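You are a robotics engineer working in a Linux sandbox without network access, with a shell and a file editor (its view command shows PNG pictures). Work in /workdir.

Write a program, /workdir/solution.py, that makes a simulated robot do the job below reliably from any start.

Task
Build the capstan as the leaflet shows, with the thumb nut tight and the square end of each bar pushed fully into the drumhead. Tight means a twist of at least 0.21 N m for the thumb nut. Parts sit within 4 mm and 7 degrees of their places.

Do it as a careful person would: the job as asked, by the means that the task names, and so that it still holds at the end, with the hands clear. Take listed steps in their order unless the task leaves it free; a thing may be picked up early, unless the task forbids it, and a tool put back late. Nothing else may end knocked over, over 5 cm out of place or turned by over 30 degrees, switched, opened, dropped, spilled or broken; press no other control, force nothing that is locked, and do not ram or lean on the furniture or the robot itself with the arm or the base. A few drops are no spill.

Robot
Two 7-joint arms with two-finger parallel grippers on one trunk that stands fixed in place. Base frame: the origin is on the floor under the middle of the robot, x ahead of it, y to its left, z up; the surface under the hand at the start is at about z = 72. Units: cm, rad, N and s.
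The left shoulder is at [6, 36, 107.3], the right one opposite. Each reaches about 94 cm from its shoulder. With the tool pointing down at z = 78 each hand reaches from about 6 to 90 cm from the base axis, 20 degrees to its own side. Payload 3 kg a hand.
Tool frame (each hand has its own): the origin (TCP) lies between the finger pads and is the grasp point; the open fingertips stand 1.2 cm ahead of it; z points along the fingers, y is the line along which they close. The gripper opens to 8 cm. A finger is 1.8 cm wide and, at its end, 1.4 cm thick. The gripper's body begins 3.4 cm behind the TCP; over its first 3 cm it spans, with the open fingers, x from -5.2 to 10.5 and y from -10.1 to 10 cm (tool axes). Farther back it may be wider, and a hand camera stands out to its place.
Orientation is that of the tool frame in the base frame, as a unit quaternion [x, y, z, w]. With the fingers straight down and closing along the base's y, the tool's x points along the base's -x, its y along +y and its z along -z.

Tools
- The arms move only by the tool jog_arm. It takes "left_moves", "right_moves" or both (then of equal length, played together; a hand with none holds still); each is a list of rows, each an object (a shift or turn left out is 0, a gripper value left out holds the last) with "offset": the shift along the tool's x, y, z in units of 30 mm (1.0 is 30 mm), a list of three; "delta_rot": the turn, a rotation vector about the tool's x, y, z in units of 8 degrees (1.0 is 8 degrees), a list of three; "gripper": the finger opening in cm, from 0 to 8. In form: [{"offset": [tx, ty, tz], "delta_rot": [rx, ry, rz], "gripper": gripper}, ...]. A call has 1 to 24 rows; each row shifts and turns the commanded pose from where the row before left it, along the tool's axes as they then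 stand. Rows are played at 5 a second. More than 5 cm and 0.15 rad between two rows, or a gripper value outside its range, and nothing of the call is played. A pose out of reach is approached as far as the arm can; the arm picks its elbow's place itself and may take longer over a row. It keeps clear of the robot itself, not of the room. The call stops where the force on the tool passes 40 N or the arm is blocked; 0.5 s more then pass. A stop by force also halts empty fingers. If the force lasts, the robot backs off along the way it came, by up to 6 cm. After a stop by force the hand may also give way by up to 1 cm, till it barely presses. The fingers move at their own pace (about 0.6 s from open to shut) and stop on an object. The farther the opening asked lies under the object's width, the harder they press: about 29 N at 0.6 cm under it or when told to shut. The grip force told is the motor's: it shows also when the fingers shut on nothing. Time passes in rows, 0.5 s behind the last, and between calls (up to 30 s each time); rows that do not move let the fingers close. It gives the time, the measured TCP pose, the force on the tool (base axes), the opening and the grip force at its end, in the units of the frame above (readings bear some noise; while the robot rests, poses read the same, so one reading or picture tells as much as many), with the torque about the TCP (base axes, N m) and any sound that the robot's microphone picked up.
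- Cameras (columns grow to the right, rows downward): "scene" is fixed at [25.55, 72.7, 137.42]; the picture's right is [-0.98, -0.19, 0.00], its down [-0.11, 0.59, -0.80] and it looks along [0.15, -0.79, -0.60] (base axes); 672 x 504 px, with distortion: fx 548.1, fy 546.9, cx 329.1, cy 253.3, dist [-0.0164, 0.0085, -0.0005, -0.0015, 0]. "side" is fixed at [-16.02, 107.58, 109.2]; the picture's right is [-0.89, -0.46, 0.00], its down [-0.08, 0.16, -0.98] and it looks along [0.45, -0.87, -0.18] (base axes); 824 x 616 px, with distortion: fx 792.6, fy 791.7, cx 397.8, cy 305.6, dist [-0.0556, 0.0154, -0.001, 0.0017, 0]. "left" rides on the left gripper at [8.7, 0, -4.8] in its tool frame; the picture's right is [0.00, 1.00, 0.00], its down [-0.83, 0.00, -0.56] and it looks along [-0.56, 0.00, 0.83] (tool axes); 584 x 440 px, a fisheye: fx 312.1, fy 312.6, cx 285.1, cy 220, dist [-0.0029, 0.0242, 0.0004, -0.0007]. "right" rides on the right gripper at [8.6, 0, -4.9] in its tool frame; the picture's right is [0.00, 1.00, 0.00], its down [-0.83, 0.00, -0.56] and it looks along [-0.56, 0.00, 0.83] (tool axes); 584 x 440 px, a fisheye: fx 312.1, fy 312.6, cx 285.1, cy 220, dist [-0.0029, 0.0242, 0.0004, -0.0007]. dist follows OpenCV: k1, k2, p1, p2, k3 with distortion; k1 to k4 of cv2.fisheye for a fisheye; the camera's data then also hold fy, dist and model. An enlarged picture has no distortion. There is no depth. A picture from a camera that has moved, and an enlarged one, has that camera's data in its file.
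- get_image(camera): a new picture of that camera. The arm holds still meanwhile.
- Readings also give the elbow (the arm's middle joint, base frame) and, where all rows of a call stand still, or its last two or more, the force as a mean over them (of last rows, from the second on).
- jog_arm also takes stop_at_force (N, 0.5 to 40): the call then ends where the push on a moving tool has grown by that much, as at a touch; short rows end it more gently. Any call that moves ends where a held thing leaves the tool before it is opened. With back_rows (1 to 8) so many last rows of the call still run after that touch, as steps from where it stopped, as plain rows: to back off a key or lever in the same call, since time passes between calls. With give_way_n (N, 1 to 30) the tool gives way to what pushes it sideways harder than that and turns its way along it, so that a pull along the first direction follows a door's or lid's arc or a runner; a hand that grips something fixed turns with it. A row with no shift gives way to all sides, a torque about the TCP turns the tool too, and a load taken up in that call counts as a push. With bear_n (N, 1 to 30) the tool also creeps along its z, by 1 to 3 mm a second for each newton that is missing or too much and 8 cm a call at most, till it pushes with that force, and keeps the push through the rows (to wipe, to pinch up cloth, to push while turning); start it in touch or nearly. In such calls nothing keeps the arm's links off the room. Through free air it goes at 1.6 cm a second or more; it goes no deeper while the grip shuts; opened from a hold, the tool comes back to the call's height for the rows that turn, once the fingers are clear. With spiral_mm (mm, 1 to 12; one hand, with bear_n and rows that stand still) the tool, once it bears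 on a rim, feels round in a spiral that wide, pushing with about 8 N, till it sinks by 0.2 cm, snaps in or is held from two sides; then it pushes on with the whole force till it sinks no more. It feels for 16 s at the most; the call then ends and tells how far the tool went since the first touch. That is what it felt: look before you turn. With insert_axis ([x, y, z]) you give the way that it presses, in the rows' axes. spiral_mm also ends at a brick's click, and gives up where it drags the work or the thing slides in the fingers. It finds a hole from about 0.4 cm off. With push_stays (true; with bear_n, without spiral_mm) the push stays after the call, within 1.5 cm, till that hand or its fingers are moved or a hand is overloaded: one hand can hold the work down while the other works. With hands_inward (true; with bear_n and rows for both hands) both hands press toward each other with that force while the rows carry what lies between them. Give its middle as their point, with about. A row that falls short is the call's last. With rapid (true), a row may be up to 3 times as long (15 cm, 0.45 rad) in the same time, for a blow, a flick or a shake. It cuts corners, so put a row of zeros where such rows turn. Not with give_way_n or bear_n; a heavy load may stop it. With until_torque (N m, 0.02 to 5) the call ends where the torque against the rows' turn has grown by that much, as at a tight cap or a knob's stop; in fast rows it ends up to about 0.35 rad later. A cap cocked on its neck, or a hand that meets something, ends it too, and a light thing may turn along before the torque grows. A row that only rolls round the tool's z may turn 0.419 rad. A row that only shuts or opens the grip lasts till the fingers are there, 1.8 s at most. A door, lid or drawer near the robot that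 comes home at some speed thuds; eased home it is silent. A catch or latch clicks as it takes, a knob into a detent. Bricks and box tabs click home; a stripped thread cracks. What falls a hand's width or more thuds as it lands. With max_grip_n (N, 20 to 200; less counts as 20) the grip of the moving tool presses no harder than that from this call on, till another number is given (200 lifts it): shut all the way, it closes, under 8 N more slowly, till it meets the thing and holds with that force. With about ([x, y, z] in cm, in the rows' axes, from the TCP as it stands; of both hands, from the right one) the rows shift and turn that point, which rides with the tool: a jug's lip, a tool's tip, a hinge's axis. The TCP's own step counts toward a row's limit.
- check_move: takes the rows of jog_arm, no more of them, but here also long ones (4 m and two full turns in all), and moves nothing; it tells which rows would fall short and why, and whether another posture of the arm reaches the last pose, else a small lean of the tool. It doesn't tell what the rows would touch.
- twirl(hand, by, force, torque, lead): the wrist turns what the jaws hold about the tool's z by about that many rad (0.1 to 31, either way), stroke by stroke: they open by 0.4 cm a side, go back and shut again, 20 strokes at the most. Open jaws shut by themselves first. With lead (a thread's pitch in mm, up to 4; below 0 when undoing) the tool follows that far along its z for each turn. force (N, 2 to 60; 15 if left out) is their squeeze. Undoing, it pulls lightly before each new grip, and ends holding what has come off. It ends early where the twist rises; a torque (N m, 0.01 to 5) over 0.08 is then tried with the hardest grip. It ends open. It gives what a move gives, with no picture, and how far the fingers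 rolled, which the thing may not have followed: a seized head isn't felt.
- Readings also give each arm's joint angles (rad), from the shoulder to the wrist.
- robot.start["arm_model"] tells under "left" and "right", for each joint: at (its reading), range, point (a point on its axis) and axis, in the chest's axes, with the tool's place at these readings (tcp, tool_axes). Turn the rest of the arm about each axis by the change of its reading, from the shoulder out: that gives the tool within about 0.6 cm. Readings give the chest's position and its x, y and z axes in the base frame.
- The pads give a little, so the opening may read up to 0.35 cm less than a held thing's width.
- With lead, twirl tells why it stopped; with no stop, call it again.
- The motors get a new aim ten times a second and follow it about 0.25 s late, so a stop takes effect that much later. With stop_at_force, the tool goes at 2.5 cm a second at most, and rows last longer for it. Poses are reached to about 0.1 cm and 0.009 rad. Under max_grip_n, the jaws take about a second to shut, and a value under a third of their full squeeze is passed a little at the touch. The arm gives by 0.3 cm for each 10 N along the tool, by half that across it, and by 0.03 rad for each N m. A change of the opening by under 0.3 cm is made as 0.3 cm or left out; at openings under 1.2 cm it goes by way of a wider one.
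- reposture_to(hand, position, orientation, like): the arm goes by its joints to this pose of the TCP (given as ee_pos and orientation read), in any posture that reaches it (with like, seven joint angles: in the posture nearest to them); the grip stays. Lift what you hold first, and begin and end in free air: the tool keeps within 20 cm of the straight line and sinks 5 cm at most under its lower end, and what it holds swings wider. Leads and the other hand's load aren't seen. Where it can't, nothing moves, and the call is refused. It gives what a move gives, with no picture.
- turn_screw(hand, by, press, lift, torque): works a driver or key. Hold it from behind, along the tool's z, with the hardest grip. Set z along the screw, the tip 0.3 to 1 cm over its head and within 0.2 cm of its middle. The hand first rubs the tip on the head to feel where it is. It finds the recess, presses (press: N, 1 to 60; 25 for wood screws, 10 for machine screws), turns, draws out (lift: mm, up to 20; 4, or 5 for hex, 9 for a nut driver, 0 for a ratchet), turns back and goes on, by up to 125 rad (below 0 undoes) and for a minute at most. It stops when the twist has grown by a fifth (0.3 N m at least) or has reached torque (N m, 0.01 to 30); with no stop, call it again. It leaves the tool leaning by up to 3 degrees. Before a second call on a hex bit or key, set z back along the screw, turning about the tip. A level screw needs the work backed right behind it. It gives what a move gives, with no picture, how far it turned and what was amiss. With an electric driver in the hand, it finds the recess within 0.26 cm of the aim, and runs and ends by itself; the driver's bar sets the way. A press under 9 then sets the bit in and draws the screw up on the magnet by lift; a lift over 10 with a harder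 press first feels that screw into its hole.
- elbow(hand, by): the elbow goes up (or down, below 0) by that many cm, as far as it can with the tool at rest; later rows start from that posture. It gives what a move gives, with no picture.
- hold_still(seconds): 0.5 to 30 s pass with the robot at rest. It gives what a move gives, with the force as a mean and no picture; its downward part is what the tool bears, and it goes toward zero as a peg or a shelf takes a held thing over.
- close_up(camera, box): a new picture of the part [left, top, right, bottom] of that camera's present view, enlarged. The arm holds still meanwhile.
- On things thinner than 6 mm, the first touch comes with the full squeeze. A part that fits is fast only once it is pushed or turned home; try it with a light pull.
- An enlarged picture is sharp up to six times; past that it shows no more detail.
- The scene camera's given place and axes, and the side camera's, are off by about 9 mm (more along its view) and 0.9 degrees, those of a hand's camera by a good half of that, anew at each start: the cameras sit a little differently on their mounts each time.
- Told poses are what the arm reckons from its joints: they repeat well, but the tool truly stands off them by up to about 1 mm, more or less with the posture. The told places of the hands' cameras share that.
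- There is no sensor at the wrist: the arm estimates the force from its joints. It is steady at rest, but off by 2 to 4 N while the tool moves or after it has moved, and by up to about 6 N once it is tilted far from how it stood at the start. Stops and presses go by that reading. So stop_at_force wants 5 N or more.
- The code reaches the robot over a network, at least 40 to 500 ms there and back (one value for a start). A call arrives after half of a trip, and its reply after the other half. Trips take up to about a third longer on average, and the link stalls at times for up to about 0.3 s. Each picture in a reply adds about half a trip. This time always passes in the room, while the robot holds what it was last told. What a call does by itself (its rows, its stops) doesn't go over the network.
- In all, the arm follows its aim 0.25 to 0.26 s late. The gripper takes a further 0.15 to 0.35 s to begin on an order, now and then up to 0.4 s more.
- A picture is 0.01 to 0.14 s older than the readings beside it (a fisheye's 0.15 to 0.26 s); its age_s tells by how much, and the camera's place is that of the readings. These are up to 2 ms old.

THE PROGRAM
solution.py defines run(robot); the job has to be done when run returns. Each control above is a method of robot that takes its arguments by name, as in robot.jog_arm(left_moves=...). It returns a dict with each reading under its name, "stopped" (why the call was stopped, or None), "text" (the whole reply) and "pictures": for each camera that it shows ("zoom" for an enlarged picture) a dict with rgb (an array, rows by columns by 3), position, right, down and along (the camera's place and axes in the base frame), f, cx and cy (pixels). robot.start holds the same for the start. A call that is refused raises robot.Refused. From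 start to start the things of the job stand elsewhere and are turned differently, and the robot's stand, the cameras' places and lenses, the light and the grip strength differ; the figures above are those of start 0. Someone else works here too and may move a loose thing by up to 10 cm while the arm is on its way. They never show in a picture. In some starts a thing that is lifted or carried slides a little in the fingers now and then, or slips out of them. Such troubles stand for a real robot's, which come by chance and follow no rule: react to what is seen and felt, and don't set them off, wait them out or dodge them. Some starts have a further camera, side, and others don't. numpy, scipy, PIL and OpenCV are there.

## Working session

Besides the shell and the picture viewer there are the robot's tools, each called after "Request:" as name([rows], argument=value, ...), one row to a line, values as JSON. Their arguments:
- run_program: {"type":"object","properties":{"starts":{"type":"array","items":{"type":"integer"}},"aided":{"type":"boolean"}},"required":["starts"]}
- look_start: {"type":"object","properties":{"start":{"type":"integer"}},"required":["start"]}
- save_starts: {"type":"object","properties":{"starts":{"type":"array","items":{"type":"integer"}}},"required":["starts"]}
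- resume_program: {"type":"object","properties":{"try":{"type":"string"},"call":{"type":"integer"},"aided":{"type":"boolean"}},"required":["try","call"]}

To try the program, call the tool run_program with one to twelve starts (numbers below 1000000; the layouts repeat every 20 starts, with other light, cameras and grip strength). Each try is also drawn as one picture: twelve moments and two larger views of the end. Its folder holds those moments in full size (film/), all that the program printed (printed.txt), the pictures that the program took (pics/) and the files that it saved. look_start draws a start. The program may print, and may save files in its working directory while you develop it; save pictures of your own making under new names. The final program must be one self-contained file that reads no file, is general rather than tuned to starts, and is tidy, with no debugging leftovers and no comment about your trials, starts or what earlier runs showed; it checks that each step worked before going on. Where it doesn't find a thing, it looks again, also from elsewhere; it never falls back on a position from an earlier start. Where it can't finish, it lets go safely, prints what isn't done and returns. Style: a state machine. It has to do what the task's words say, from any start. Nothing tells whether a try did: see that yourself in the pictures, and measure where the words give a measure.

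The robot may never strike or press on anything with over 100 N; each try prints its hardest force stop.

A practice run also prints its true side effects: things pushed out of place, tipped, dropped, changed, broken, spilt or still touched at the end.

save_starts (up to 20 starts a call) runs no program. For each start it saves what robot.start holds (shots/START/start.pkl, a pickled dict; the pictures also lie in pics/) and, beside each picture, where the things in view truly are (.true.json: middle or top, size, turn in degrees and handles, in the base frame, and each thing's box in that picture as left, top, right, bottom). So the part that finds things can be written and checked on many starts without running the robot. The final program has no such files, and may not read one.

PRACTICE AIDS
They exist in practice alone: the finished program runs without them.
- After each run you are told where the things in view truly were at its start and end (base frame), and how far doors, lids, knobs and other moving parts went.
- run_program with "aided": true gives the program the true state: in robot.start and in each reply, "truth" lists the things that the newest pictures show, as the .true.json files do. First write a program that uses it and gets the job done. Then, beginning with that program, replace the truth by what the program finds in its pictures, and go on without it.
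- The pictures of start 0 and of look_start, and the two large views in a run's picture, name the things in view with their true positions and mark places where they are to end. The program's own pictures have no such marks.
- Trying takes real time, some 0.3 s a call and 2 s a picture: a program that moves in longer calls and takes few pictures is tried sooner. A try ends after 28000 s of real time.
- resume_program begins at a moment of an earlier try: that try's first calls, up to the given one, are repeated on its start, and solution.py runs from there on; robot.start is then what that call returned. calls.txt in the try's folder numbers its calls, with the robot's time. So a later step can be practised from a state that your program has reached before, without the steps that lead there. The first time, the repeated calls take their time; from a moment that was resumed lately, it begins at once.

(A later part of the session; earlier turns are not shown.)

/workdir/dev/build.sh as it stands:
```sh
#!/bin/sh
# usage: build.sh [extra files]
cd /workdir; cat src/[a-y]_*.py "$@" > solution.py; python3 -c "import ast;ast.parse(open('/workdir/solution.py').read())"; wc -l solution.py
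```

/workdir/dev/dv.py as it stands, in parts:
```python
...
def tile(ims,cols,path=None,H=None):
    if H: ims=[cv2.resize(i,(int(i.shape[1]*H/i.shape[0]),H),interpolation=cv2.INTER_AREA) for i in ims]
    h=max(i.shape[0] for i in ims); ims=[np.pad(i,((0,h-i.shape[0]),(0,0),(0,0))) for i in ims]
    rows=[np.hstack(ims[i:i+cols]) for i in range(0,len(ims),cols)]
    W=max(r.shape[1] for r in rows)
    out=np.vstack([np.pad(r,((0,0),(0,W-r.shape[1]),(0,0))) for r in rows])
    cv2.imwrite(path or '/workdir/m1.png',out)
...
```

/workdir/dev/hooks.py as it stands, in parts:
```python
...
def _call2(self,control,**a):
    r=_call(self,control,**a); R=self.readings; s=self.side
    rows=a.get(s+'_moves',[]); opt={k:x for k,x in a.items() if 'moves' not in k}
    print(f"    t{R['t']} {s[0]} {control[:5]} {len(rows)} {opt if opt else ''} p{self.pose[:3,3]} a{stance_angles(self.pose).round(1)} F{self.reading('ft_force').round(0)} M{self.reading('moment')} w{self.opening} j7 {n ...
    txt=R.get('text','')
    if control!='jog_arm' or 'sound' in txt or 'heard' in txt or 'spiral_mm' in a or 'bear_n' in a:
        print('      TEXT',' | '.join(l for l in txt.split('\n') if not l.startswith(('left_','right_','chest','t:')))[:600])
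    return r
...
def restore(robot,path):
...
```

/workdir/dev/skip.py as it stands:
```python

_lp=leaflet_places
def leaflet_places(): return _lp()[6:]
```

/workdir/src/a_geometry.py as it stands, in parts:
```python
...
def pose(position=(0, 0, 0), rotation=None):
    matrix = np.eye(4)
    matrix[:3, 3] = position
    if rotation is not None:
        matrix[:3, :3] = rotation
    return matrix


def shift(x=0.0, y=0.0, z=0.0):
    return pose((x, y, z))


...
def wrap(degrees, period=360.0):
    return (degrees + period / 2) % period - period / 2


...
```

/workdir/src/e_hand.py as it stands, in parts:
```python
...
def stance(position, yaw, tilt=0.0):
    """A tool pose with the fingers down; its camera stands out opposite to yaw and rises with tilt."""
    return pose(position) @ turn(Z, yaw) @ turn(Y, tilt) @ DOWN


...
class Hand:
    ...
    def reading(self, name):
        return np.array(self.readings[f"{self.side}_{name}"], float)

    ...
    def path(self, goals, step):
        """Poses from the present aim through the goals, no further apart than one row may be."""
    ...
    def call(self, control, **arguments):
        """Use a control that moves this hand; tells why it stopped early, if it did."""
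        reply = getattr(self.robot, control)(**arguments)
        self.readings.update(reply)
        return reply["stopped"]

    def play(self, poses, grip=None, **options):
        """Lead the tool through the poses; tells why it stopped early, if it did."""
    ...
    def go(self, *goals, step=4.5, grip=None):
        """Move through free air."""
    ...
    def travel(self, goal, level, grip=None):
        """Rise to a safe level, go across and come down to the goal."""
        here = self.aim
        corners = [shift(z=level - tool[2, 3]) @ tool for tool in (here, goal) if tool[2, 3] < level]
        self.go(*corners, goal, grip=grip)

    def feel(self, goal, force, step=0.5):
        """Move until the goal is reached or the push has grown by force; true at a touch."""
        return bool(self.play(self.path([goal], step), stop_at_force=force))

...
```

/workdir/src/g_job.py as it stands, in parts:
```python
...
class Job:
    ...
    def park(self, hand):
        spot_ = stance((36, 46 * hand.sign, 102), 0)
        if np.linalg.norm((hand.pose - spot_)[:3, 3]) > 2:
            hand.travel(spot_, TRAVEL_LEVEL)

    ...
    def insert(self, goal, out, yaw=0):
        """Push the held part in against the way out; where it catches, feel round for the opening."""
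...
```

```bash
cd /workdir; grep -v "fit#" runs/014_start0/printed.txt | cut -c1-420 | head -90; grep "fit#" runs/014_start0/printed.txt | cut -c1-120 | head -60
```

```text
STATE 92.0
CHOSE thumb nut 90.00488520097963 left [39.21 30.98 74.3 ]
    t94.6 l jog_a 10  p[35.97 31.95 89.8 ] a[-8.9 -0.3  7.9] F[-3.  2. -2.] M[-0.3  -0.31  0.02] w8.01 j7 -17 
  look v001 left zoom
    t97.8 l jog_a 11  p[35.69 24.38 88.28] a[65.9 -0.  -8. ] F[-2.  2. -2.] M[-0.09 -0.19 -0.05] w8.01 j7 64 
  look v002 left zoom
measured 0.6118721461187214 [39.06 31.1  72.67] [ 8.58 -0.01 -0.17]
    t103.3 l jog_a 13  p[38.98 31.13 77.61] a[-6.5  0.2 -0.1] F[-1.  1. -2.] M[-0.15 -0.18  0.06] w6.2 j7 37 
  look v003 left zoom
    t104.9 l jog_a 2  p[38.99 31.07 76.31] a[-6.   0.1 -0.2] F[-2.  1. -2.] M[-0.16 -0.4   0.04] w4.09 j7 43 
    t106.5 l jog_a 5 {'stop_at_force': 10} p[38.99 31.07 74.14] a[-6.   0.1 -0.2] F[-2.  1. -0.] M[-0.07 -0.21  0.12] w4.09 j7 52 
hold planned [ 0.07  0.01  0.01  0.   -0.   -0.  ]
    t108.2 l jog_a 2  p[39.   31.09 74.13] a[-6.   0.1 -0.2] F[-2.  0.  0.] M[-0.07 -0.2   0.1 ] w2.68 j7 52 
    t109.5 l jog_a 3  p[39.06 31.07 76.16] a[-6.   0.1 -0.1] F[ 0.  1. -3.] M[-0.12 -0.13 -0.09] w2.68 j7 44 
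    t113.5 l jog_a 14  p[50.85 -2.12 88.62] a[-44.9  -0.1   0.3] F[-0.  1. -4.] M[-0.05 -0.17 -0.1 ] w2.68 j7 18 
  look v004 left zoom
hold seen [ 0.08 -0.01 -0.04 -0.   -0.01 -0.  ]
    t115.4 l jog_a 5  p[48.78 -0.03 86.33] a[-44.9  -0.2   0.9] F[-2.  1. -4.] M[-0.06 -0.22  0.03] w2.68 j7 19 
above [-0.05 -0.11  1.11 -0.    0.   -0.  ]
    t116.9 l jog_a 8 {'stop_at_force': 6} p[48.87  0.09 85.95] a[-44.9  -0.1   0.8] F[-1.  4. -3.] M[-0.14 -0.34 -0.07] w2.68 j7 19 stopped in row 4 (left hand): the force on the tool changed by as much as was asked; the commanded pose now li
touch [-0.03  0.05  0.73  0.    0.   -0.  ]
    t172.0 l twirl 0 {'hand': 'left', 'by': 16, 'force': 25, 'torque': 0.28, 'lead': 1.25} p[48.88  0.08 85.74] a[118.5  -0.8  -1. ] F[ 1.  0. -1.] M[0.04 0.   0.  ] w4.18 j7 -170 
      TEXT fingers rolled: 16.005 | strokes: 6
twirled [-0.15  0.12  0.53  0.03 -0.03  2.85] {'stopped': None, 't': 172.0, 'stopped in row 4 (left hand)': "the force on the tool changed by as much as was asked; the commanded pose now lies on the row's line, as far along as the tool got", 'fingers rolled': 16.005, 'strokes': 6}
    t235.9 l twirl 0 {'hand': 'left', 'by': 16, 'force': 25, 'torque': 0.28, 'lead': 1.25} p[48.84  0.14 85.54] a[101.4  -0.5  -0.8] F[ 0.  1. -2.] M[-0.07 -0.1  -0.06] w4.18 j7 -188 
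      TEXT fingers rolled: 16.005 | strokes: 6
twirled [-0.2   0.16  0.33  0.03 -0.03  2.55] {'stopped': None, 't': 235.9, 'stopped in row 4 (left hand)': "the force on the tool changed by as much as was asked; the commanded pose now lies on the row's line, as far along as the tool got", 'fingers rolled': 16.005, 'strokes': 6}
    t292.9 l twirl 0 {'hand': 'left', 'by': 16, 'force': 25, 'torque': 0.28, 'lead': 1.25} p[48.85  0.05 85.39] a[-93.3  -0.3   1.9] F[-1.  2. -3.] M[-0.17 -0.17  0.02] w4.18 j7 -39 the twist at the wrist rose to the torque asked for
      TEXT fingers rolled: 9.669 | strokes: 6 | stopped: the twist at the wrist rose to the torque asked for
twirled [-0.07 -0.01  0.17  0.01  0.02 -0.85] {'stopped': 'the twist at the wrist rose to the torque asked for', 't': 292.9, 'stopped in row 4 (left hand)': "the force on the tool changed by as much as was asked; the commanded pose now lies on the row's line, as far along as the tool got", 'fingers rolled': 9.669, 'strokes': 6}
    t294.2 l jog_a 3  p[48.81  0.07 88.41] a[-93.2  -0.3   1.9] F[-0.  2. -4.] M[-0.14 -0.03  0.  ] w4.18 j7 -41 
STATE 294.2
    t297.6 l jog_a 14  p[ 36.14  46.1  102.08] a[-0.3 -0.1  0.1] F[-2.  1. -3.] M[-0.09 -0.41 -0.13] w4.18 j7 -22 
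CHOSE bar 3 -149.9116378760092 right [ 52.64 -24.13  73.3 ]
    t299.9 r jog_a 8  p[ 46.49 -26.44  87.19] a[19.9  0.1 -7.9] F[0. 1. 0.] M[0.06 0.16 0.08] w8.01 j7 -12 
  look v005 right zoom
    t303.8 r jog_a 13  p[ 48.75 -18.81  87.21] a[-55.   -0.1  -8.1] F[-0.  0.  0.] M[-0.09  0.19  0.14] w8.01 j7 105 
  look v006 right zoom
measured 0.8552631578947368 [ 52.47 -18.91  73.83] [-89.72  -0.24   0.45]
    t309.8 r jog_a 23  p[ 52.47 -22.86  77.6 ] a[90.4  0.2 -0.8] F[ 0.  0. -0.] M[0.04 0.1  0.07] w4.29 j7 -30 
  look v007 right zoom
    t311.7 r jog_a 2  p[ 52.24 -22.68  76.67] a[89.8 -0.1 -1.2] F[0. 1. 0.] M[-0.12  0.16  0.  ] w2.2 j7 -28 
    t313.4 r jog_a 5 {'stop_at_force': 10} p[ 52.29 -22.63  74.47] a[89.8 -0.1 -1.2] F[0. 0. 0.] M[-0.11  0.01 -0.16] w2.2 j7 -26 
hold planned [ 0.07  0.    0.03  0.   -0.    0.  ]
    t314.9 r jog_a 2  p[ 52.3  -22.64  74.48] a[89.8  0.  -1.1] F[0. 0. 0.] M[-0.11  0.02 -0.14] w0.75 j7 -26 
    t316.1 r jog_a 3  p[ 52.29 -22.69  76.46] a[89.8 -0.1 -1.2] F[ 0. -1.  0.] M[ 0.03  0.05 -0.32] w0.75 j7 -28 
    t319.2 r jog_a 12  p[41.88 -6.58 89.05] a[30.   0.1  0.2] F[ 0. -1. -0.] M[0.04 0.27 0.02] w0.75 j7 33 
  look v008 right zoom
hold seen [ 0.1  -0.05 -0.07  0.   -0.02  0.  ]
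holes -0.5 0.21243643932743728
    t321.7 r jog_a 7  p[41.44 -3.99 82.08] a[29.5 -0.  -0.9] F[ 0. -0. -0.] M[ 0.01  0.2  -0.15] w0.75 j7 47 
before [ 2.92 -0.06 -0.02  0.    0.    0.  ]
  look v009 right zoom
    t325.9 r jog_a 17 {'stop_at_force': 8} p[43.81 -2.69 82.12] a[29.5 -0.  -0.9] F[-1. -1. -1.] M[-0.06 -0.02 -0.14] w0.75 j7 46 stopped in row 16 (right hand): the force on the tool changed by as much as was asked; the commanded pose now 
pushed [ 0.22 -0.01  0.02  0.    0.    0.  ]
    t327.3 r jog_a 4 {'stop_at_force': 14} p[44.06 -2.45 82.09] a[29.5 -0.1 -0.8] F[-8. -4.  1.] M[-0.04  0.04 -0.08] w0.75 j7 46 
pushed [-0.11 -0.09 -0.02  0.   -0.    0.  ]
    t329.2 r jog_a 2  p[44.06 -2.46 82.09] a[29.4 -0.  -1.1] F[ 0.  0. -1.] M[-0.07  0.08 -0.04] w1.85 j7 46 
    t330.5 r jog_a 3  p[44.38 -2.4  85.12] a[29.4 -0.  -1.1] F[ 1.  0. -1.] M[-0.04  0.15 -0.03] w1.85 j7 42 
STATE 330.5
CHOSE bar 4 -89.76290798989294 right [ 56.92 -24.04  73.3 ]
    t332.9 r jog_a 9  p[ 50.85 -26.26  87.14] a[18.8  0.2 -7.8] F[ 2. -0. -0.] M[-0.07  0.08 -0.05] w7.99 j7 19 
  look v010 right zoom
    t336.6 r jog_a 13  p[ 53.29 -18.53  87.13] a[-56.4  -0.1  -7.9] F[-0. -1.  0.] M[ 0.19  0.05 -0.05] w7.99 j7 105 
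  look v011 right zoom
measured 0.8793565683646113 [ 56.51 -18.74  74.13] [-89.76   0.02   0.51]
    t342.4 r jog_a 23  p[ 56.56 -22.7   77.88] a[90.2 -0.1 -0.7] F[ 1. -1.  0.] M[0.14 0.28 0.12] w4.29 j7 -34 
  look v012 right zoom
    t344.3 r jog_a 2  p[ 56.52 -22.67  76.66] a[90.1 -0.2 -0.2] F[-0. -0.  0.] M[0.03 0.01 0.08] w2.18 j7 -32 
    t346.0 r jog_a 5 {'stop_at_force': 10} p[ 56.57 -22.69  74.45] a[90.2 -0.2 -0.2] F[-0.  1. -0.] M[-0.07  0.07  0.16] w2.18 j7 -31 
hold planned [ 0.01 -0.05  0.04 -0.    0.   -0.  ]
    t347.6 r jog_a 2  p[ 56.57 -22.69  74.46] a[90.2 -0.2 -0.2] F[-0.  1.  0.] M[-0.08  0.09  0.16] w0.75 j7 -31 
    t348.9 r jog_a 3  p[ 56.57 -22.64  76.46] a[90.2 -0.2 -0.2] F[ 1. -0. -0.] M[ 0.22  0.17 -0.17] w0.75 j7 -32 
    t351.1 r jog_a 8  p[51.14 -9.21 89.03] a[90.2 -0.2  0. ] F[ 2. -1.  0.] M[ 0.06  0.35 -0.08] w0.75 j7 -26 
  look v013 right zoom
hold seen [ 0.05 -0.02  0.01 -0.   -0.   -0.  ]
holes -0.75 0.2013243515705127
    t353.6 r jog_a 7  p[49.01 -8.28 82.1 ] a[88.8 -0.1  0.1] F[ 1. -0. -0.] M[ 0.01  0.1  -0.03] w0.75 j7 -17 
before [ 3.04  0.07 -0.    0.   -0.   -0.  ]
  look v014 right zoom
    t357.9 r jog_a 18 {'stop_at_force': 8} p[49.09 -5.49 82.12] a[88.8 -0.1  0.1] F[ 1. -0.  0.] M[0.   0.12 0.02] w0.75 j7 -15 stopped in row 17 (right hand): the force on the tool changed by as much as was asked; the commanded pose now 
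pushed [ 0.25  0.08  0.02  0.   -0.   -0.  ]
    t359.4 r jog_a 4 {'stop_at_force': 14} p[49.14 -5.18 82.1 ] a[88.5  0.  -0.2] F[-0. -9.  1.] M[0.05 0.04 0.04] w0.75 j7 -15 
pushed [-0.07  0.13  0.02 -0.    0.   -0.  ]
    t361.1 r jog_a 2  p[49.15 -5.19 82.1 ] a[88.7  0.  -0.3] F[ 0. -1.  0.] M[0.01 0.   0.  ] w1.85 j7 -15 
    t362.3 r jog_a 3  p[49.03 -4.82 85.04] a[88.9  0.  -0.3] F[0. 0. 0.] M[ 0.    0.05 -0.04] w1.85 j7 -17 
STATE 362.3
CHOSE bar 2 149.3070129741811 right [22.75  8.83 73.3 ]
    t365.0 r jog_a 10  p[20.52  2.61 87.25] a[70.6  0.1 -8.1] F[1. 1. 1.] M[-0.03  0.27  0.13] w7.96 j7 31 
  look v015 right zoom
  fit#0 NUT [1, 2] share 0.33 at [40.03 31.55 73.65] d [ 0.65  0.26 -0.11] [ 6.5 -0.   0.1]
  fit#1 NUT [1, 2] share 0.20 at [38.23 30.58 73.63] d [ 0.67 -0.27 -0.02] [-2.   0.2 -0.1]
  fit#2 NUT [1, 2] share 0.15 at [38.05 31.56 73.86] d [ 0.44 -0.17  0.03] [-1.7  0.2  0. ]
  fit#3 NUT [1, 2] share 0.15 at [39.61 30.27 73.69] d [ 0.61 -0.12 -0.33] [-2.7  0.  -0. ]
  fit#4 NUT [1, 2] share 0.25 at [38.52 31.09 72.91] d [ 0.42 -0.04 -0.4 ] [-0.3 -0.   0.3]
  fit#5 NUT [1, 2] share 0.27 at [38.69 31.57 72.78] d [ 0.51  0.05 -0.49] [ 1.2 -0.  -1.7]
  fit#6 NUT [1, 2] share 0.37 at [39.06 31.11 74.65] d [-0.06  0.13  0.05] [-0.1 -0.1 -8.2]
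  fit#7 NUT [1, 2] share 0.33 at [38.67 30.71 72.82] d [ 0.41 -0.11 -0.51] [-2.5  0.   3.2]
  fit#8 NUT [1, 2] share 0.61 at [39.06 31.1  72.67] d [ 0.08 -0.13 -0.23] [ 0.  -0.2  8.6]
  fit#9 NUT [1, 2] share 0.32 at [39.63 31.17 72.86] d [ 0.2   0.09 -0.62] [-2.9 -0.1  4.3]
  fit#10 NUT [1, 2] share 0.25 at [38.51 31.09 72.93] d [ 0.36  0.17 -0.41] [-0.   0.1  0.1]
  fit#11 NUT [1, 2] share 0.16 at [37.96 31.04 73.75] d [ 0.55  0.33 -0.07] [-1.3 -0.1  0. ]
  fit#12 NUT [1, 2] share 0.37 at [39.06 31.11 74.65] d [-0.06  0.14  0.05] [-0.1 -0.1 -8.2]
  fit#13 NUT [1, 2] share 0.27 at [39.09 30.53 72.8 ] d [ 0.49 -0.13 -0.48] [ 0.4 -0.1 -0.6]
  fit#14 NUT [1, 2] share 0.32 at [38.67 30.71 72.82] d [ 0.51  0.26 -0.44] [-2.5  0.1  3.3]
  fit#15 NUT [1, 2] share 0.17 at [39.61 30.25 73.7 ] d [ 0.6  -0.24  0.24] [-3.5 -0.1 -0.1]
  fit#16 NUT [1, 2] share 0.22 at [38.65 32.08 73.63] d [ 0.67  0.44 -0.43] [4.2 0.1 0. ]
  fit#17 NUT [1, 2] share 0.23 at [40.12 31.14 73.71] d [ 0.59 -0.43 -0.14] [-2.5 -0.1 -0. ]
  fit#18 NUT [1, 2] share 0.61 at [39.06 31.1  72.67] d [-0.05  0.14 -0.23] [-0.  -0.2  8.6]
  fit#19 NUT [1, 2] share 0.24 at [39.42 30.72 72.98] d [ 0.41 -0.28 -0.32] [-1.   0.   1.4]
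  fit#20 NUT [3, 1, 2] share 0.50 at [39.07 31.1  72.69] d [ 0.01 -0.01  0.02] [ 0.1 -0.3  0.2]
  fit#21 NUT [3] share 0.45 at [39.06 31.1  72.7 ] d [-0.01  0.    0.01] [0. 0. 0.]
  fit#22 NUT [4] share 0.42 at [50.9  -2.17 87.13] d [ 0.01 -0.03 -0.04] [-0.1 -0.5 -0. ]
  fit#23 BARREL [4] share 0.95 at [48.9  -0.   72.83] d [-0.    0.01 -0.01] [-0.  -0.   0.1]
  fit#24 BAR [5, 6] share 0.85 at [ 52.47 -18.62  73.84] d [ 0.39 -0.63  0.54] [-0.3  0.4  0.3]
  fit#25 BAR [5, 6] share 0.26 at [ 52.28 -28.73  73.6 ] d [-0.15  0.36  0.3 ] [ 0.  -0.   0.8]
  fit#26 BAR [5, 6] share 0.86 at [ 52.47 -18.91  73.83] d [-0.22 -0.44  0.53] [-0.2  0.4  0.3]
  fit#27 BAR [5, 6] share 0.28 at [ 52.29 -29.59  73.57] d [-0.06  0.62  0.27] [-0.1 -0.2 -3.6]
  fit#28 BAR [7, 5, 6] share 0.73 at [ 52.3  -18.75  74.2 ] d [-0.17 -0.17  0.37] [ 0.5  0.7 -0.4]
  fit#29 BAR [7] share 0.87 at [ 52.3  -18.79  74.21] d [ 0.04 -0.    0.  ] [ 0. -0.  0.]
  fit#30 BAR [8] share 0.58 at [45.15 -4.64 88.6 ] d [ 0.03 -0.05 -0.09] [-0.  -0.8  0.1]
  fit#31 BARREL [8] share 0.84 at [48.87  0.21 72.88] d [0.21 0.03 0.05] [-0.1  0.1  0.1]
  fit#32 DRUMHEAD [8] share 0.94 at [48.86  0.22 80.48] d [ 0.01  0.   -0.  ] [-0. -0.  0.]
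  fit#33 BAR [10, 11] share 0.88 at [ 56.51 -18.74  74.13] d [ 0.46 -0.88  0.83] [0.  0.5 0.2]
  fit#34 BAR [10, 11] share 0.20 at [ 56.52 -28.73  73.6 ] d [-0.24  0.4   0.3 ] [0.  0.3 1.7]
  fit#35 BAR [10, 11] share 0.87 at [ 56.51 -18.74  74.13] d [-0.38 -0.57  0.83] [0.  0.5 0.2]
  fit#36 BAR [10, 11] share 0.24 at [ 56.26 -29.16  73.94] d [0.37 0.83 0.64] [-0.1 -0.2 -4.1]
  fit#37 BAR [12, 10, 11] share 0.86 at [ 56.51 -18.74  74.13] d [-0.01  0.    0.  ] [ 0.1 -0.3 -0.3]
  fit#38 BAR [12] share 0.89 at [ 56.51 -18.8   74.13] d [ 0.06  0.   -0.  ] [ 0.  0. -0.]
  fit#39 BAR [13] share 0.68 at [51.11 -5.36 88.67] d [ 0.04  0.03 -0.03] [ 0.  -0.2 -0.1]
  fit#40 BARREL [13] share 0.89 at [49.16  0.4  72.89] d [ 0.19 -0.29  0.01] [-0.  -0.  -0.9]
  fit#41 DRUMHEAD [13] share 0.95 at [49.13  0.41 80.49] d [ 0.    0.03 -0.  ] [-0. -0. -0.]
```

View /workdir/runs/014_start0/film.png

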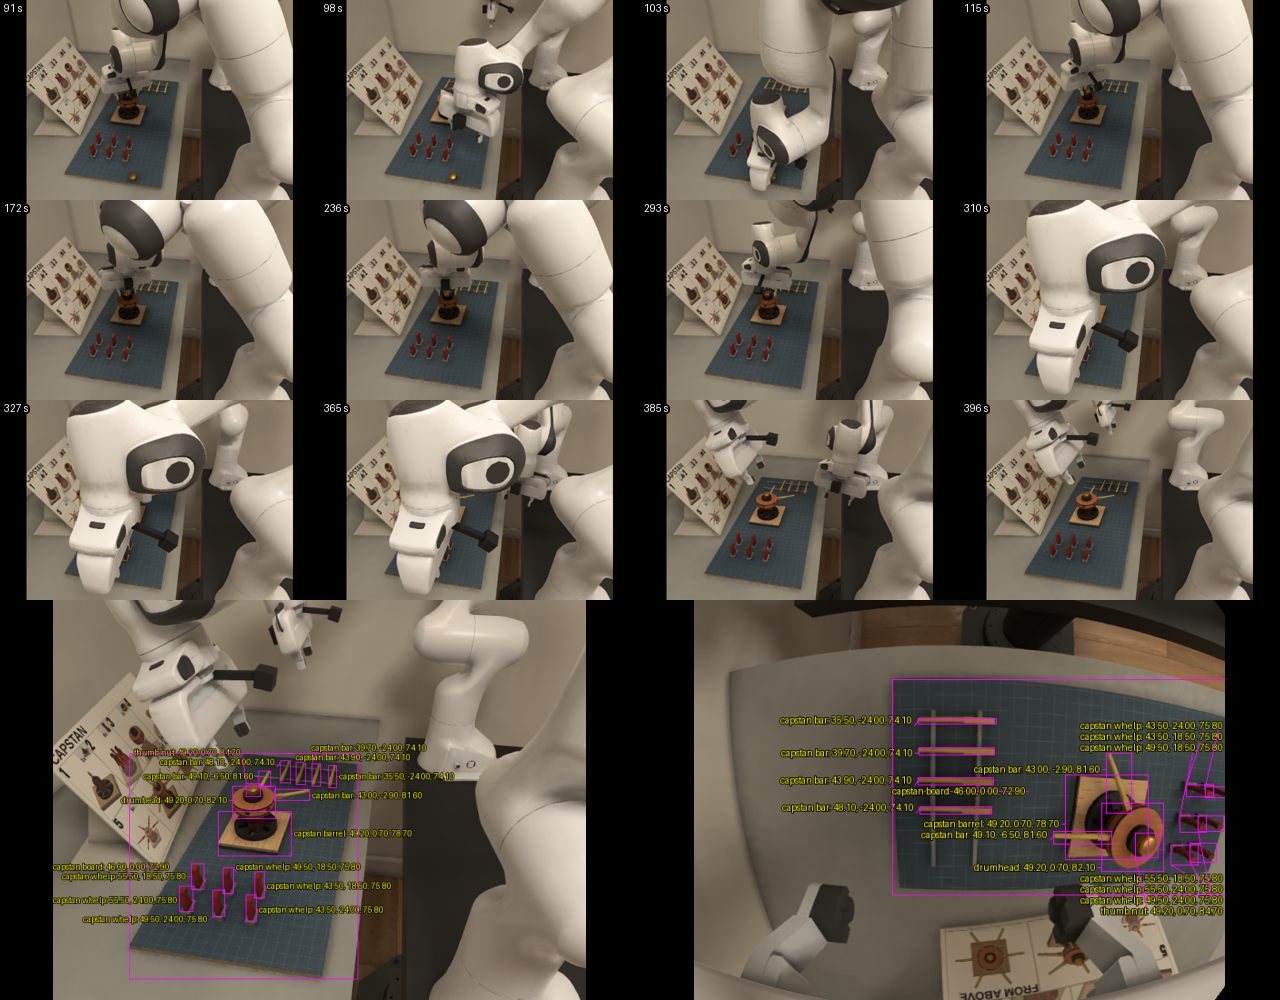

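```bash
cd /workdir && grep -n "362.3\|294.2\|292.9" runs/014_start0/calls.txt; head -3 runs/014_start0/calls.txt; ls runs/014_start0/*.pkl | grep state
cat > dev/x3.py <<'E'

def run(robot):
    job=restore(robot,'/workdir/runs/014_start0/state_362.3.pkl'); L,R=job.hands
    def tr():
        for h in (L,R):
            T=robot.get_image(camera='scene').get('truth',[])
            print('   TRUTH',[(t['name'][-6:],t['centre'],t['yaw'],t.get('tilt')) for t in T if t['centre'][2]>78 and 'leaf' not in t['name']]); return
    tr()
    R.travel(stance((49.1,-13.4,82.3),90),88,grip=0)
    L.travel(stance((49.2,6.5,82.3),-90),90,grip=0)
    L.feel(stance((49.2,5.9,82.3),-90),5,0.1)
    tr()
    for k in range(9):
        R.play([R.aim,shift(y=0.2)@R.aim,shift(y=0.2)@R.aim,shift(y=0.2)@R.aim])
        print('L',L.pose[:3,3],L.reading('ft_force'))
        if k%2==0: tr()
        if abs(R.reading('ft_force')[1])>28: break
    tr()
    R.go(shift(y=-2.5)@R.aim,step=0.5); L.go(shift(y=1.5)@L.aim,step=0.5)
    tr()
    R.go(shift(z=8)@R.aim); job.park(R)
    L.go(shift(z=8)@L.aim)
    T=robot.get_image(camera='scene')['truth']; n=[t for t in T if t['name']=='thumb nut'][0]
    yaw=-40+wrap(n['yaw']+15+40,30)
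    L.go(stance((n['centre'][0],n['centre'][1],89),yaw),grip=4.2); L.go(stance((n['centre'][0],n['centre'][1],85.3),yaw),step=1)
    for tq in (0.28,0.35,0.45,0.6,0.9):
        L.call('twirl',hand='left',by=0.6,force=25,torque=tq,lead=1.25); L.aim=L.pose; tr()
    L.go(shift(z=6)@L.aim)
E
dev/build.sh dev/hooks.py dev/skip.py dev/x3.py
```

```text
68:68 292.9 s twirl
69:69 294.2 s jog_arm
106:106 362.3 s jog_arm
1 1.6 s jog_arm
2 1.8 s get_image
3 3.5 s jog_arm
runs/014_start0/state_294.2.pkl
runs/014_start0/state_330.5.pkl
runs/014_start0/state_362.3.pkl
runs/014_start0/state_371.7.pkl
runs/014_start0/state_388.2.pkl
runs/014_start0/state_92.0.pkl
1292 solution.py
```

Request:
resume_program(try="runs/014_start0", call=106, aided=true)

```text
start 0: the program crashed; ended at 390 s after 25 calls; force stops 0; side effects: none; picture: runs/015_start0/film.png
truly, at the start (base frame, cm): capstan whelp middle [55.5, 18.5, 75.8], turned -90.0 degrees; capstan whelp middle [55.5, 24.0, 75.8], turned -90.0 degrees; capstan whelp middle [49.5, 18.5, 75.8], turned -90.0 degrees; capstan whelp middle [49.5, 24.0, 75.8], turned -90.0 degrees; capstan whelp middle [43.5, 18.5, 75.8], turned -90.0 degrees; capstan whelp middle [43.5, 24.0, 75.8], turned -90.0 degrees; drumhead middle [31.8, 3.1, 74.5], turned 87.0 degrees; capstan bar middle [56.5, -24.0, 74.1], turned -90.0 degrees; capstan bar middle [52.3, -24.0, 74.1], turned -90.0 degrees; capstan bar middle [48.1, -24.0, 74.1], turned -90.0 degrees; capstan bar middle [43.9, -24.0, 74.1], turned -90.0 degrees; capstan bar middle [39.7, -24.0, 74.1], turned -90.0 degrees; capstan bar middle [35.5, -24.0, 74.1], turned -90.0 degrees; thumb nut middle [39.1, 31.1, 73.8], turned -21.0 degrees; capstan barrel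 middle [49.0, 0.0, 78.7], turned -90.0 degrees; capstan leaflet middle [78.0, -4.0, 85.3], turned -81.0 degrees
truly, at the end (base frame, cm): capstan whelp middle [55.5, 18.5, 75.8], turned -90.0 degrees; capstan whelp middle [55.5, 24.0, 75.8], turned -90.0 degrees; capstan whelp middle [49.5, 18.5, 75.8], turned -90.0 degrees; capstan whelp middle [49.5, 24.0, 75.8], turned -90.0 degrees; capstan whelp middle [43.5, 18.5, 75.8], turned -90.0 degrees; capstan whelp middle [43.5, 24.0, 75.8], turned -90.0 degrees; drumhead middle [49.3, 1.0, 82.1], turned 89.0 degrees; capstan bar middle [49.1, -6.2, 81.6], turned -91.0 degrees; capstan bar middle [43.0, -2.6, 81.6], turned -150.0 degrees; capstan bar middle [48.1, -24.0, 74.1], turned -90.0 degrees; capstan bar middle [43.9, -24.0, 74.1], turned -90.0 degrees; capstan bar middle [39.7, -24.0, 74.1], turned -90.0 degrees; capstan bar middle [35.5, -24.0, 74.1], turned -90.0 degrees; thumb nut middle [49.3, 1.0, 84.7], turned 71.0 degrees; capstan barrel middle [49.3, 1.0, 78.7], turned -90.0 degrees; capstan board middle [46.0, 0.0, 72.9], turned -90.0 degrees
-6.4, 81.6], -90.0, 2), ('an bar', [43.0, -2.8, 81.6], -150.0, 2), ('mb nut', [49.2, 0.8, 84.7], 70.0, 0), ('barrel', [49.2, 0.8, 78.7], -90.0, 0)]
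    t381.2 r jog_a 3  p[ 49.09 -12.39  82.25] a[89.7  0.1  0.2] F[ -0. -18.   3.] M[-0.01  0.04 -0.04] w0.0 j7 -21 
L [49.05  6.16 82.35] [-0.6  8.3 -1.5]
    t382.4 r jog_a 3  p[ 49.17 -12.25  82.24] a[89.6  0.1  0.4] F[ -0. -21.   4.] M[-0.08  0.06 -0.04] w0.0 j7 -21 
L [49.05  6.28 82.33] [-0.6 10.9 -0.5]
   TRUTH [('umhead', [49.3, 1.0, 82.1], 89.0, 0), ('an bar', [49.2, -6.2, 81.6], -90.0, 2), ('an bar', [43.0, -2.6, 81.6], -150.0, 2), ('mb nut', [49.3, 1.0, 84.7], 71.0, 0), ('barrel', [49.3, 1.0, 78.7], -90.0, 0)]
   TRUTH [('umhead', [49.3, 1.0, 82.1], 89.0, 0), ('an bar', [49.2, -6.2, 81.6], -90.0, 2), ('an bar', [43.0, -2.6, 81.6], -150.0, 2), ('mb nut', [49.3, 1.0, 84.7], 71.0, 0), ('barrel', [49.3, 1.0, 78.7], -90.0, 0)]
    t384.7 r jog_a 6  p[ 48.99 -13.98  82.29] a[90.   0.  -0.2] F[1. 1. 0.] M[-0.2   0.29  0.03] w0.0 j7 -23 
    t386.1 l jog_a 4  p[49.1   7.45 82.33] a[-90.3   0.   -0.2] F[-1. -2. -4.] M[ 0.11 -0.29 -0.09] w0.0 j7 -45 
   TRUTH [('umhead', [49.3, 1.0, 82.1], 89.0, 0), ('an bar', [49.1, -6.2, 81.6], -91.0, 2), ('an bar', [43.0, -2.6, 81.6], -150.0, 2), ('mb nut', [49.3, 1.0, 84.7], 71.0, 0), ('barrel', [49.3, 1.0, 78.7], -90.0, 0)]
    t387.6 r jog_a 3  p[ 49.02 -14.06  90.29] a[90.   0.  -0.2] F[ 0. -1.  0.] M[ 0.04  0.2  -0.03] w0.0 j7 -30 
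    t390.4 r jog_a 13  p[ 43.92 -26.2   95.78] a[55.8 -0.1 -0.1] F[1. 0. 0.] M[-0.2   0.28  0.06] w0.0 j7 -11 stopped in row 7 (right hand): the arm was blocked; the commanded pose is now the measured one
Traceback (most recent call last):
  File "solution.py", line 1285, in run
    R.go(shift(z=8)@R.aim); job.park(R)
                            ~~~~~~~~^^^
  File "solution.py", line 928, in park
    hand.travel(spot_, TRAVEL_LEVEL)
    ~~~~~~~~~~~^^^^^^^^^^^^^^^^^^^^^
  File "solution.py", line 735, in travel
    self.go(*corners, goal, grip=grip)
    ~~~~~~~^^^^^^^^^^^^^^^^^^^^^^^^^^^
  File "solution.py", line 726, in go
    raise Trouble(f"the {self.side} hand was stopped: {stopped}")
<run_path>.Trouble: the right hand was stopped: stopped in row 7 (right hand): the arm was blocked; the commanded pose is now the measured one
```

```bash
cd /workdir && cut -c1-330 runs/015_start0/printed.txt
```

```text
   TRUTH [('umhead', [49.2, 0.7, 82.1], 89.0, 0), ('an bar', [49.1, -6.5, 81.6], -91.0, 2), ('an bar', [43.0, -2.9, 81.6], -150.0, 2), ('mb nut', [49.2, 0.7, 84.7], 70.0, 0), ('barrel', [49.2, 0.7, 78.7], -91.0, 0)]
    t364.4 r jog_a 6  p[ 49.   -13.3   82.26] a[89.7  0.1 -0.1] F[ 0. -0. -1.] M[0.06 0.06 0.1 ] w0.0 j7 -22 
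    t368.0 l jog_a 14  p[49.02  6.41 82.33] a[-90.3   0.    0. ] F[-0.  1. -1.] M[-0.09 -0.03 -0.09] w0.0 j7 -44 
    t370.1 l jog_a 6 {'stop_at_force': 5} p[49.05  6.   82.35] a[-90.3   0.    0. ] F[-0.  3. -2.] M[-0.37  0.04 -0.04] w0.0 j7 -44 stopped in row 6 (left hand): the force on the tool changed by as much as was asked; the commanded pose now li
   TRUTH [('umhead', [49.2, 0.7, 82.1], 89.0, 0), ('an bar', [49.1, -6.5, 81.6], -91.0, 2), ('an bar', [43.0, -2.9, 81.6], -150.0, 2), ('mb nut', [49.2, 0.7, 84.7], 70.0, 0), ('barrel', [49.2, 0.7, 78.7], -91.0, 0)]
    t371.6 r jog_a 3  p[ 48.97 -13.12  82.27] a[90.   0.1 -0.1] F[-0. -1.  0.] M[-0.02  0.07 -0.1 ] w0.0 j7 -22 
L [49.05  6.   82.35] [-0.2  2.7 -2.4]
   TRUTH [('umhead', [49.2, 0.7, 82.1], 89.0, 0), ('an bar', [49.1, -6.5, 81.6], -91.0, 2), ('an bar', [43.0, -2.9, 81.6], -150.0, 2), ('mb nut', [49.2, 0.7, 84.7], 70.0, 0), ('barrel', [49.2, 0.7, 78.7], -91.0, 0)]
    t373.0 r jog_a 3  p[ 49.04 -12.89  82.27] a[90.   0.1 -0.1] F[-1. -1.  0.] M[ 0.01 -0.08 -0.16] w0.0 j7 -22 
L [49.05  6.   82.35] [-0.1  2.7 -2.4]
    t374.3 r jog_a 3  p[ 48.99 -12.72  82.29] a[90.   0.1 -0.1] F[-1. -1.  0.] M[ 0.12 -0.09 -0.15] w0.0 j7 -22 
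L [49.05  6.   82.35] [-0.1  3.  -2.7]
   TRUTH [('umhead', [49.2, 0.7, 82.1], 89.0, 0), ('an bar', [49.1, -6.5, 81.6], -91.0, 2), ('an bar', [43.0, -2.9, 81.6], -150.0, 2), ('mb nut', [49.2, 0.7, 84.7], 70.0, 0), ('barrel', [49.2, 0.7, 78.7], -91.0, 0)]
    t375.8 r jog_a 3  p[ 48.95 -12.56  82.28] a[90.   0.1 -0.1] F[ 0. -3.  1.] M[ 0.07 -0.03 -0.14] w0.0 j7 -22 
L [49.05  6.   82.35] [-0.2  2.8 -2.5]
    t377.0 r jog_a 3  p[ 49.04 -12.55  82.28] a[89.8  0.2  0. ] F[-0. -7.  1.] M[ 0.05  0.   -0.13] w0.0 j7 -22 
L [49.05  6.01 82.35] [-0.2  3.5 -2.7]
   TRUTH [('umhead', [49.2, 0.7, 82.1], 89.0, 0), ('an bar', [49.1, -6.5, 81.6], -91.0, 2), ('an bar', [43.0, -2.8, 81.6], -150.0, 2), ('mb nut', [49.2, 0.7, 84.7], 70.0, 0), ('barrel', [49.2, 0.7, 78.7], -91.0, 0)]
    t378.5 r jog_a 3  p[ 49.02 -12.54  82.28] a[89.8  0.1  0.1] F[ -0. -12.   2.] M[ 0.02  0.   -0.15] w0.0 j7 -22 
L [49.05  6.02 82.35] [-0.2  4.3 -2.7]
    t379.7 r jog_a 3  p[ 49.1  -12.44  82.26] a[89.8  0.1  0.2] F[ -1. -15.   3.] M[-0.01  0.05 -0.04] w0.0 j7 -22 
L [49.05  6.12 82.35] [-0.6  7.2 -1.8]
   TRUTH [('umhead', [49.2, 0.8, 82.1], 89.0, 0), ('an bar', [49.2, -6.4, 81.6], -90.0, 2), ('an bar', [43.0, -2.8, 81.6], -150.0, 2), ('mb nut', [49.2, 0.8, 84.7], 70.0, 0), ('barrel', [49.2, 0.8, 78.7], -90.0, 0)]
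    t381.2 r jog_a 3  p[ 49.09 -12.39  82.25] a[89.7  0.1  0.2] F[ -0. -18.   3.] M[-0.01  0.04 -0.04] w0.0 j7 -21 
L [49.05  6.16 82.35] [-0.6  8.3 -1.5]
    t382.4 r jog_a 3  p[ 49.17 -12.25  82.24] a[89.6  0.1  0.4] F[ -0. -21.   4.] M[-0.08  0.06 -0.04] w0.0 j7 -21 
L [49.05  6.28 82.33] [-0.6 10.9 -0.5]
   TRUTH [('umhead', [49.3, 1.0, 82.1], 89.0, 0), ('an bar', [49.2, -6.2, 81.6], -90.0, 2), ('an bar', [43.0, -2.6, 81.6], -150.0, 2), ('mb nut', [49.3, 1.0, 84.7], 71.0, 0), ('barrel', [49.3, 1.0, 78.7], -90.0, 0)]
   TRUTH [('umhead', [49.3, 1.0, 82.1], 89.0, 0), ('an bar', [49.2, -6.2, 81.6], -90.0, 2), ('an bar', [43.0, -2.6, 81.6], -150.0, 2), ('mb nut', [49.3, 1.0, 84.7], 71.0, 0), ('barrel', [49.3, 1.0, 78.7], -90.0, 0)]
    t384.7 r jog_a 6  p[ 48.99 -13.98  82.29] a[90.   0.  -0.2] F[1. 1. 0.] M[-0.2   0.29  0.03] w0.0 j7 -23 
    t386.1 l jog_a 4  p[49.1   7.45 82.33] a[-90.3   0.   -0.2] F[-1. -2. -4.] M[ 0.11 -0.29 -0.09] w0.0 j7 -45 
   TRUTH [('umhead', [49.3, 1.0, 82.1], 89.0, 0), ('an bar', [49.1, -6.2, 81.6], -91.0, 2), ('an bar', [43.0, -2.6, 81.6], -150.0, 2), ('mb nut', [49.3, 1.0, 84.7], 71.0, 0), ('barrel', [49.3, 1.0, 78.7], -90.0, 0)]
    t387.6 r jog_a 3  p[ 49.02 -14.06  90.29] a[90.   0.  -0.2] F[ 0. -1.  0.] M[ 0.04  0.2  -0.03] w0.0 j7 -30 
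    t390.4 r jog_a 13  p[ 43.92 -26.2   95.78] a[55.8 -0.1 -0.1] F[1. 0. 0.] M[-0.2   0.28  0.06] w0.0 j7 -11 stopped in row 7 (right hand): the arm was blocked; the commanded pose is now the measured one
Traceback (most recent call last):
  File "solution.py", line 1285, in run
    R.go(shift(z=8)@R.aim); job.park(R)
                            ~~~~~~~~^^^
  File "solution.py", line 928, in park
    hand.travel(spot_, TRAVEL_LEVEL)
    ~~~~~~~~~~~^^^^^^^^^^^^^^^^^^^^^
  File "solution.py", line 735, in travel
    self.go(*corners, goal, grip=grip)
    ~~~~~~~^^^^^^^^^^^^^^^^^^^^^^^^^^^
  File "solution.py", line 726, in go
    raise Trouble(f"the {self.side} hand was stopped: {stopped}")
<run_path>.Trouble: the right hand was stopped: stopped in row 7 (right hand): the arm was blocked; the commanded pose is now the measured one
```

```bash
cd /workdir && ls runs/015_start0/film runs/015_start0/pics | head -50; python3 - <<'E'
import sys; sys.path.insert(0,'dev')
from dv import *
a=sorted(glob.glob('runs/015_start0/film/*'))[-3:]; b=sorted(glob.glob('runs/014_start0/film/*'))[-3:]
print(a,b)
tile([cv2.imread(f) for f in a+b],3,H=400)
E
```

```text
runs/015_start0/film:
00_91s.png
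01_103s.png
02_115s.png
03_172s.png
04_293s.png
05_327s.png
06_362s.png
07_372s.png
08_377s.png
09_380s.png
10_383s.png
11_390s.png

runs/015_start0/pics:
133_scene.json
133_scene.png
137_scene.json
137_scene.png
139_scene.json
139_scene.png
142_scene.json
142_scene.png
145_scene.json
145_scene.png
148_scene.json
148_scene.png
151_scene.json
151_scene.png
152_scene.json
152_scene.png
155_scene.json
155_scene.png
['runs/015_start0/film/09_380s.png', 'runs/015_start0/film/10_383s.png', 'runs/015_start0/film/11_390s.png'] ['runs/014_start0/film/09_365s.png', 'runs/014_start0/film/10_385s.png', 'runs/014_start0/film/11_396s.png']
```

View /workdir/m1.png

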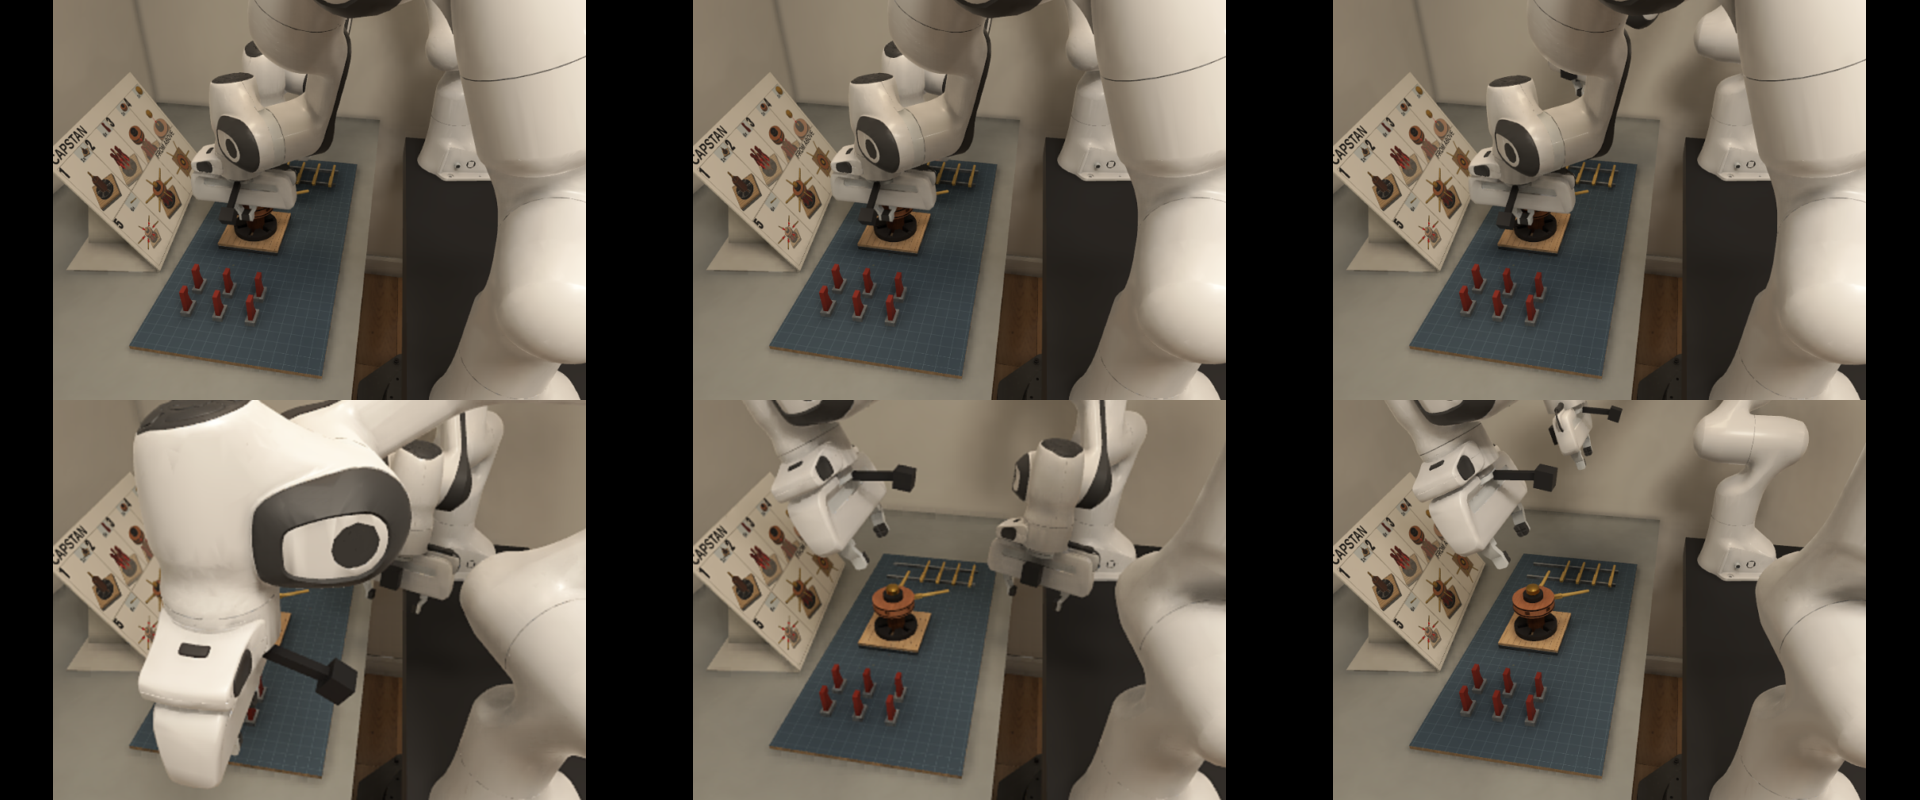

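```bash
cd /workdir && python3 - <<'E'
p='dev/hooks.py'; s=open(p).read()
s=s.replace("""j7 {np.degrees(self.reading('joint angles')[6]):.0f}", (r or '')[:110])""","""j{np.degrees(self.reading('joint angles')).round().astype(int).tolist()}".replace(', ',' '), (r or '').replace('the force on the tool changed by as much as was asked','TOUCH').split('; the comm')[0][:150])""")
open(p,'w').write(s)
E
cat > dev/x3.py <<'E'

def run(robot):
    job=restore(robot,'/workdir/runs/014_start0/state_362.3.pkl'); L,R=job.hands
    def tr():
        T=robot.get_image(camera='scene').get('truth',[])
        print('   TRUTH',[(t['name'][-6:],t['centre'],t['yaw'],t.get('tilt')) for t in T if t['centre'][2]>78 and t['name'][-3:] in('nut','rel','ead')])
    R.go(stance((49.1,-13.4,90.3),90))
    for k in range(4):
        try: job.park(R); break
        except Trouble as e: print(e)
    T=robot.get_image(camera='scene')['truth']; n=[t for t in T if t['name']=='thumb nut'][0]
    yaw=-40+wrap(n['yaw']+15+40,30)
    L.travel(stance((n['centre'][0]-.08,n['centre'][1]+.05,89),yaw),92,grip=4.2); L.go(stance((n['centre'][0]-.08,n['centre'][1]+.05,85.3),yaw),step=1)
    tr()
    for tq in (0.28,0.35,0.45,0.6,0.9):
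        L.call('twirl',hand='left',by=0.6,force=25,torque=tq,lead=1.25); L.aim=L.pose; tr()
    L.go(shift(z=6)@L.aim)
E
dev/build.sh dev/hooks.py dev/skip.py dev/x3.py
```

```text
1281 solution.py
```

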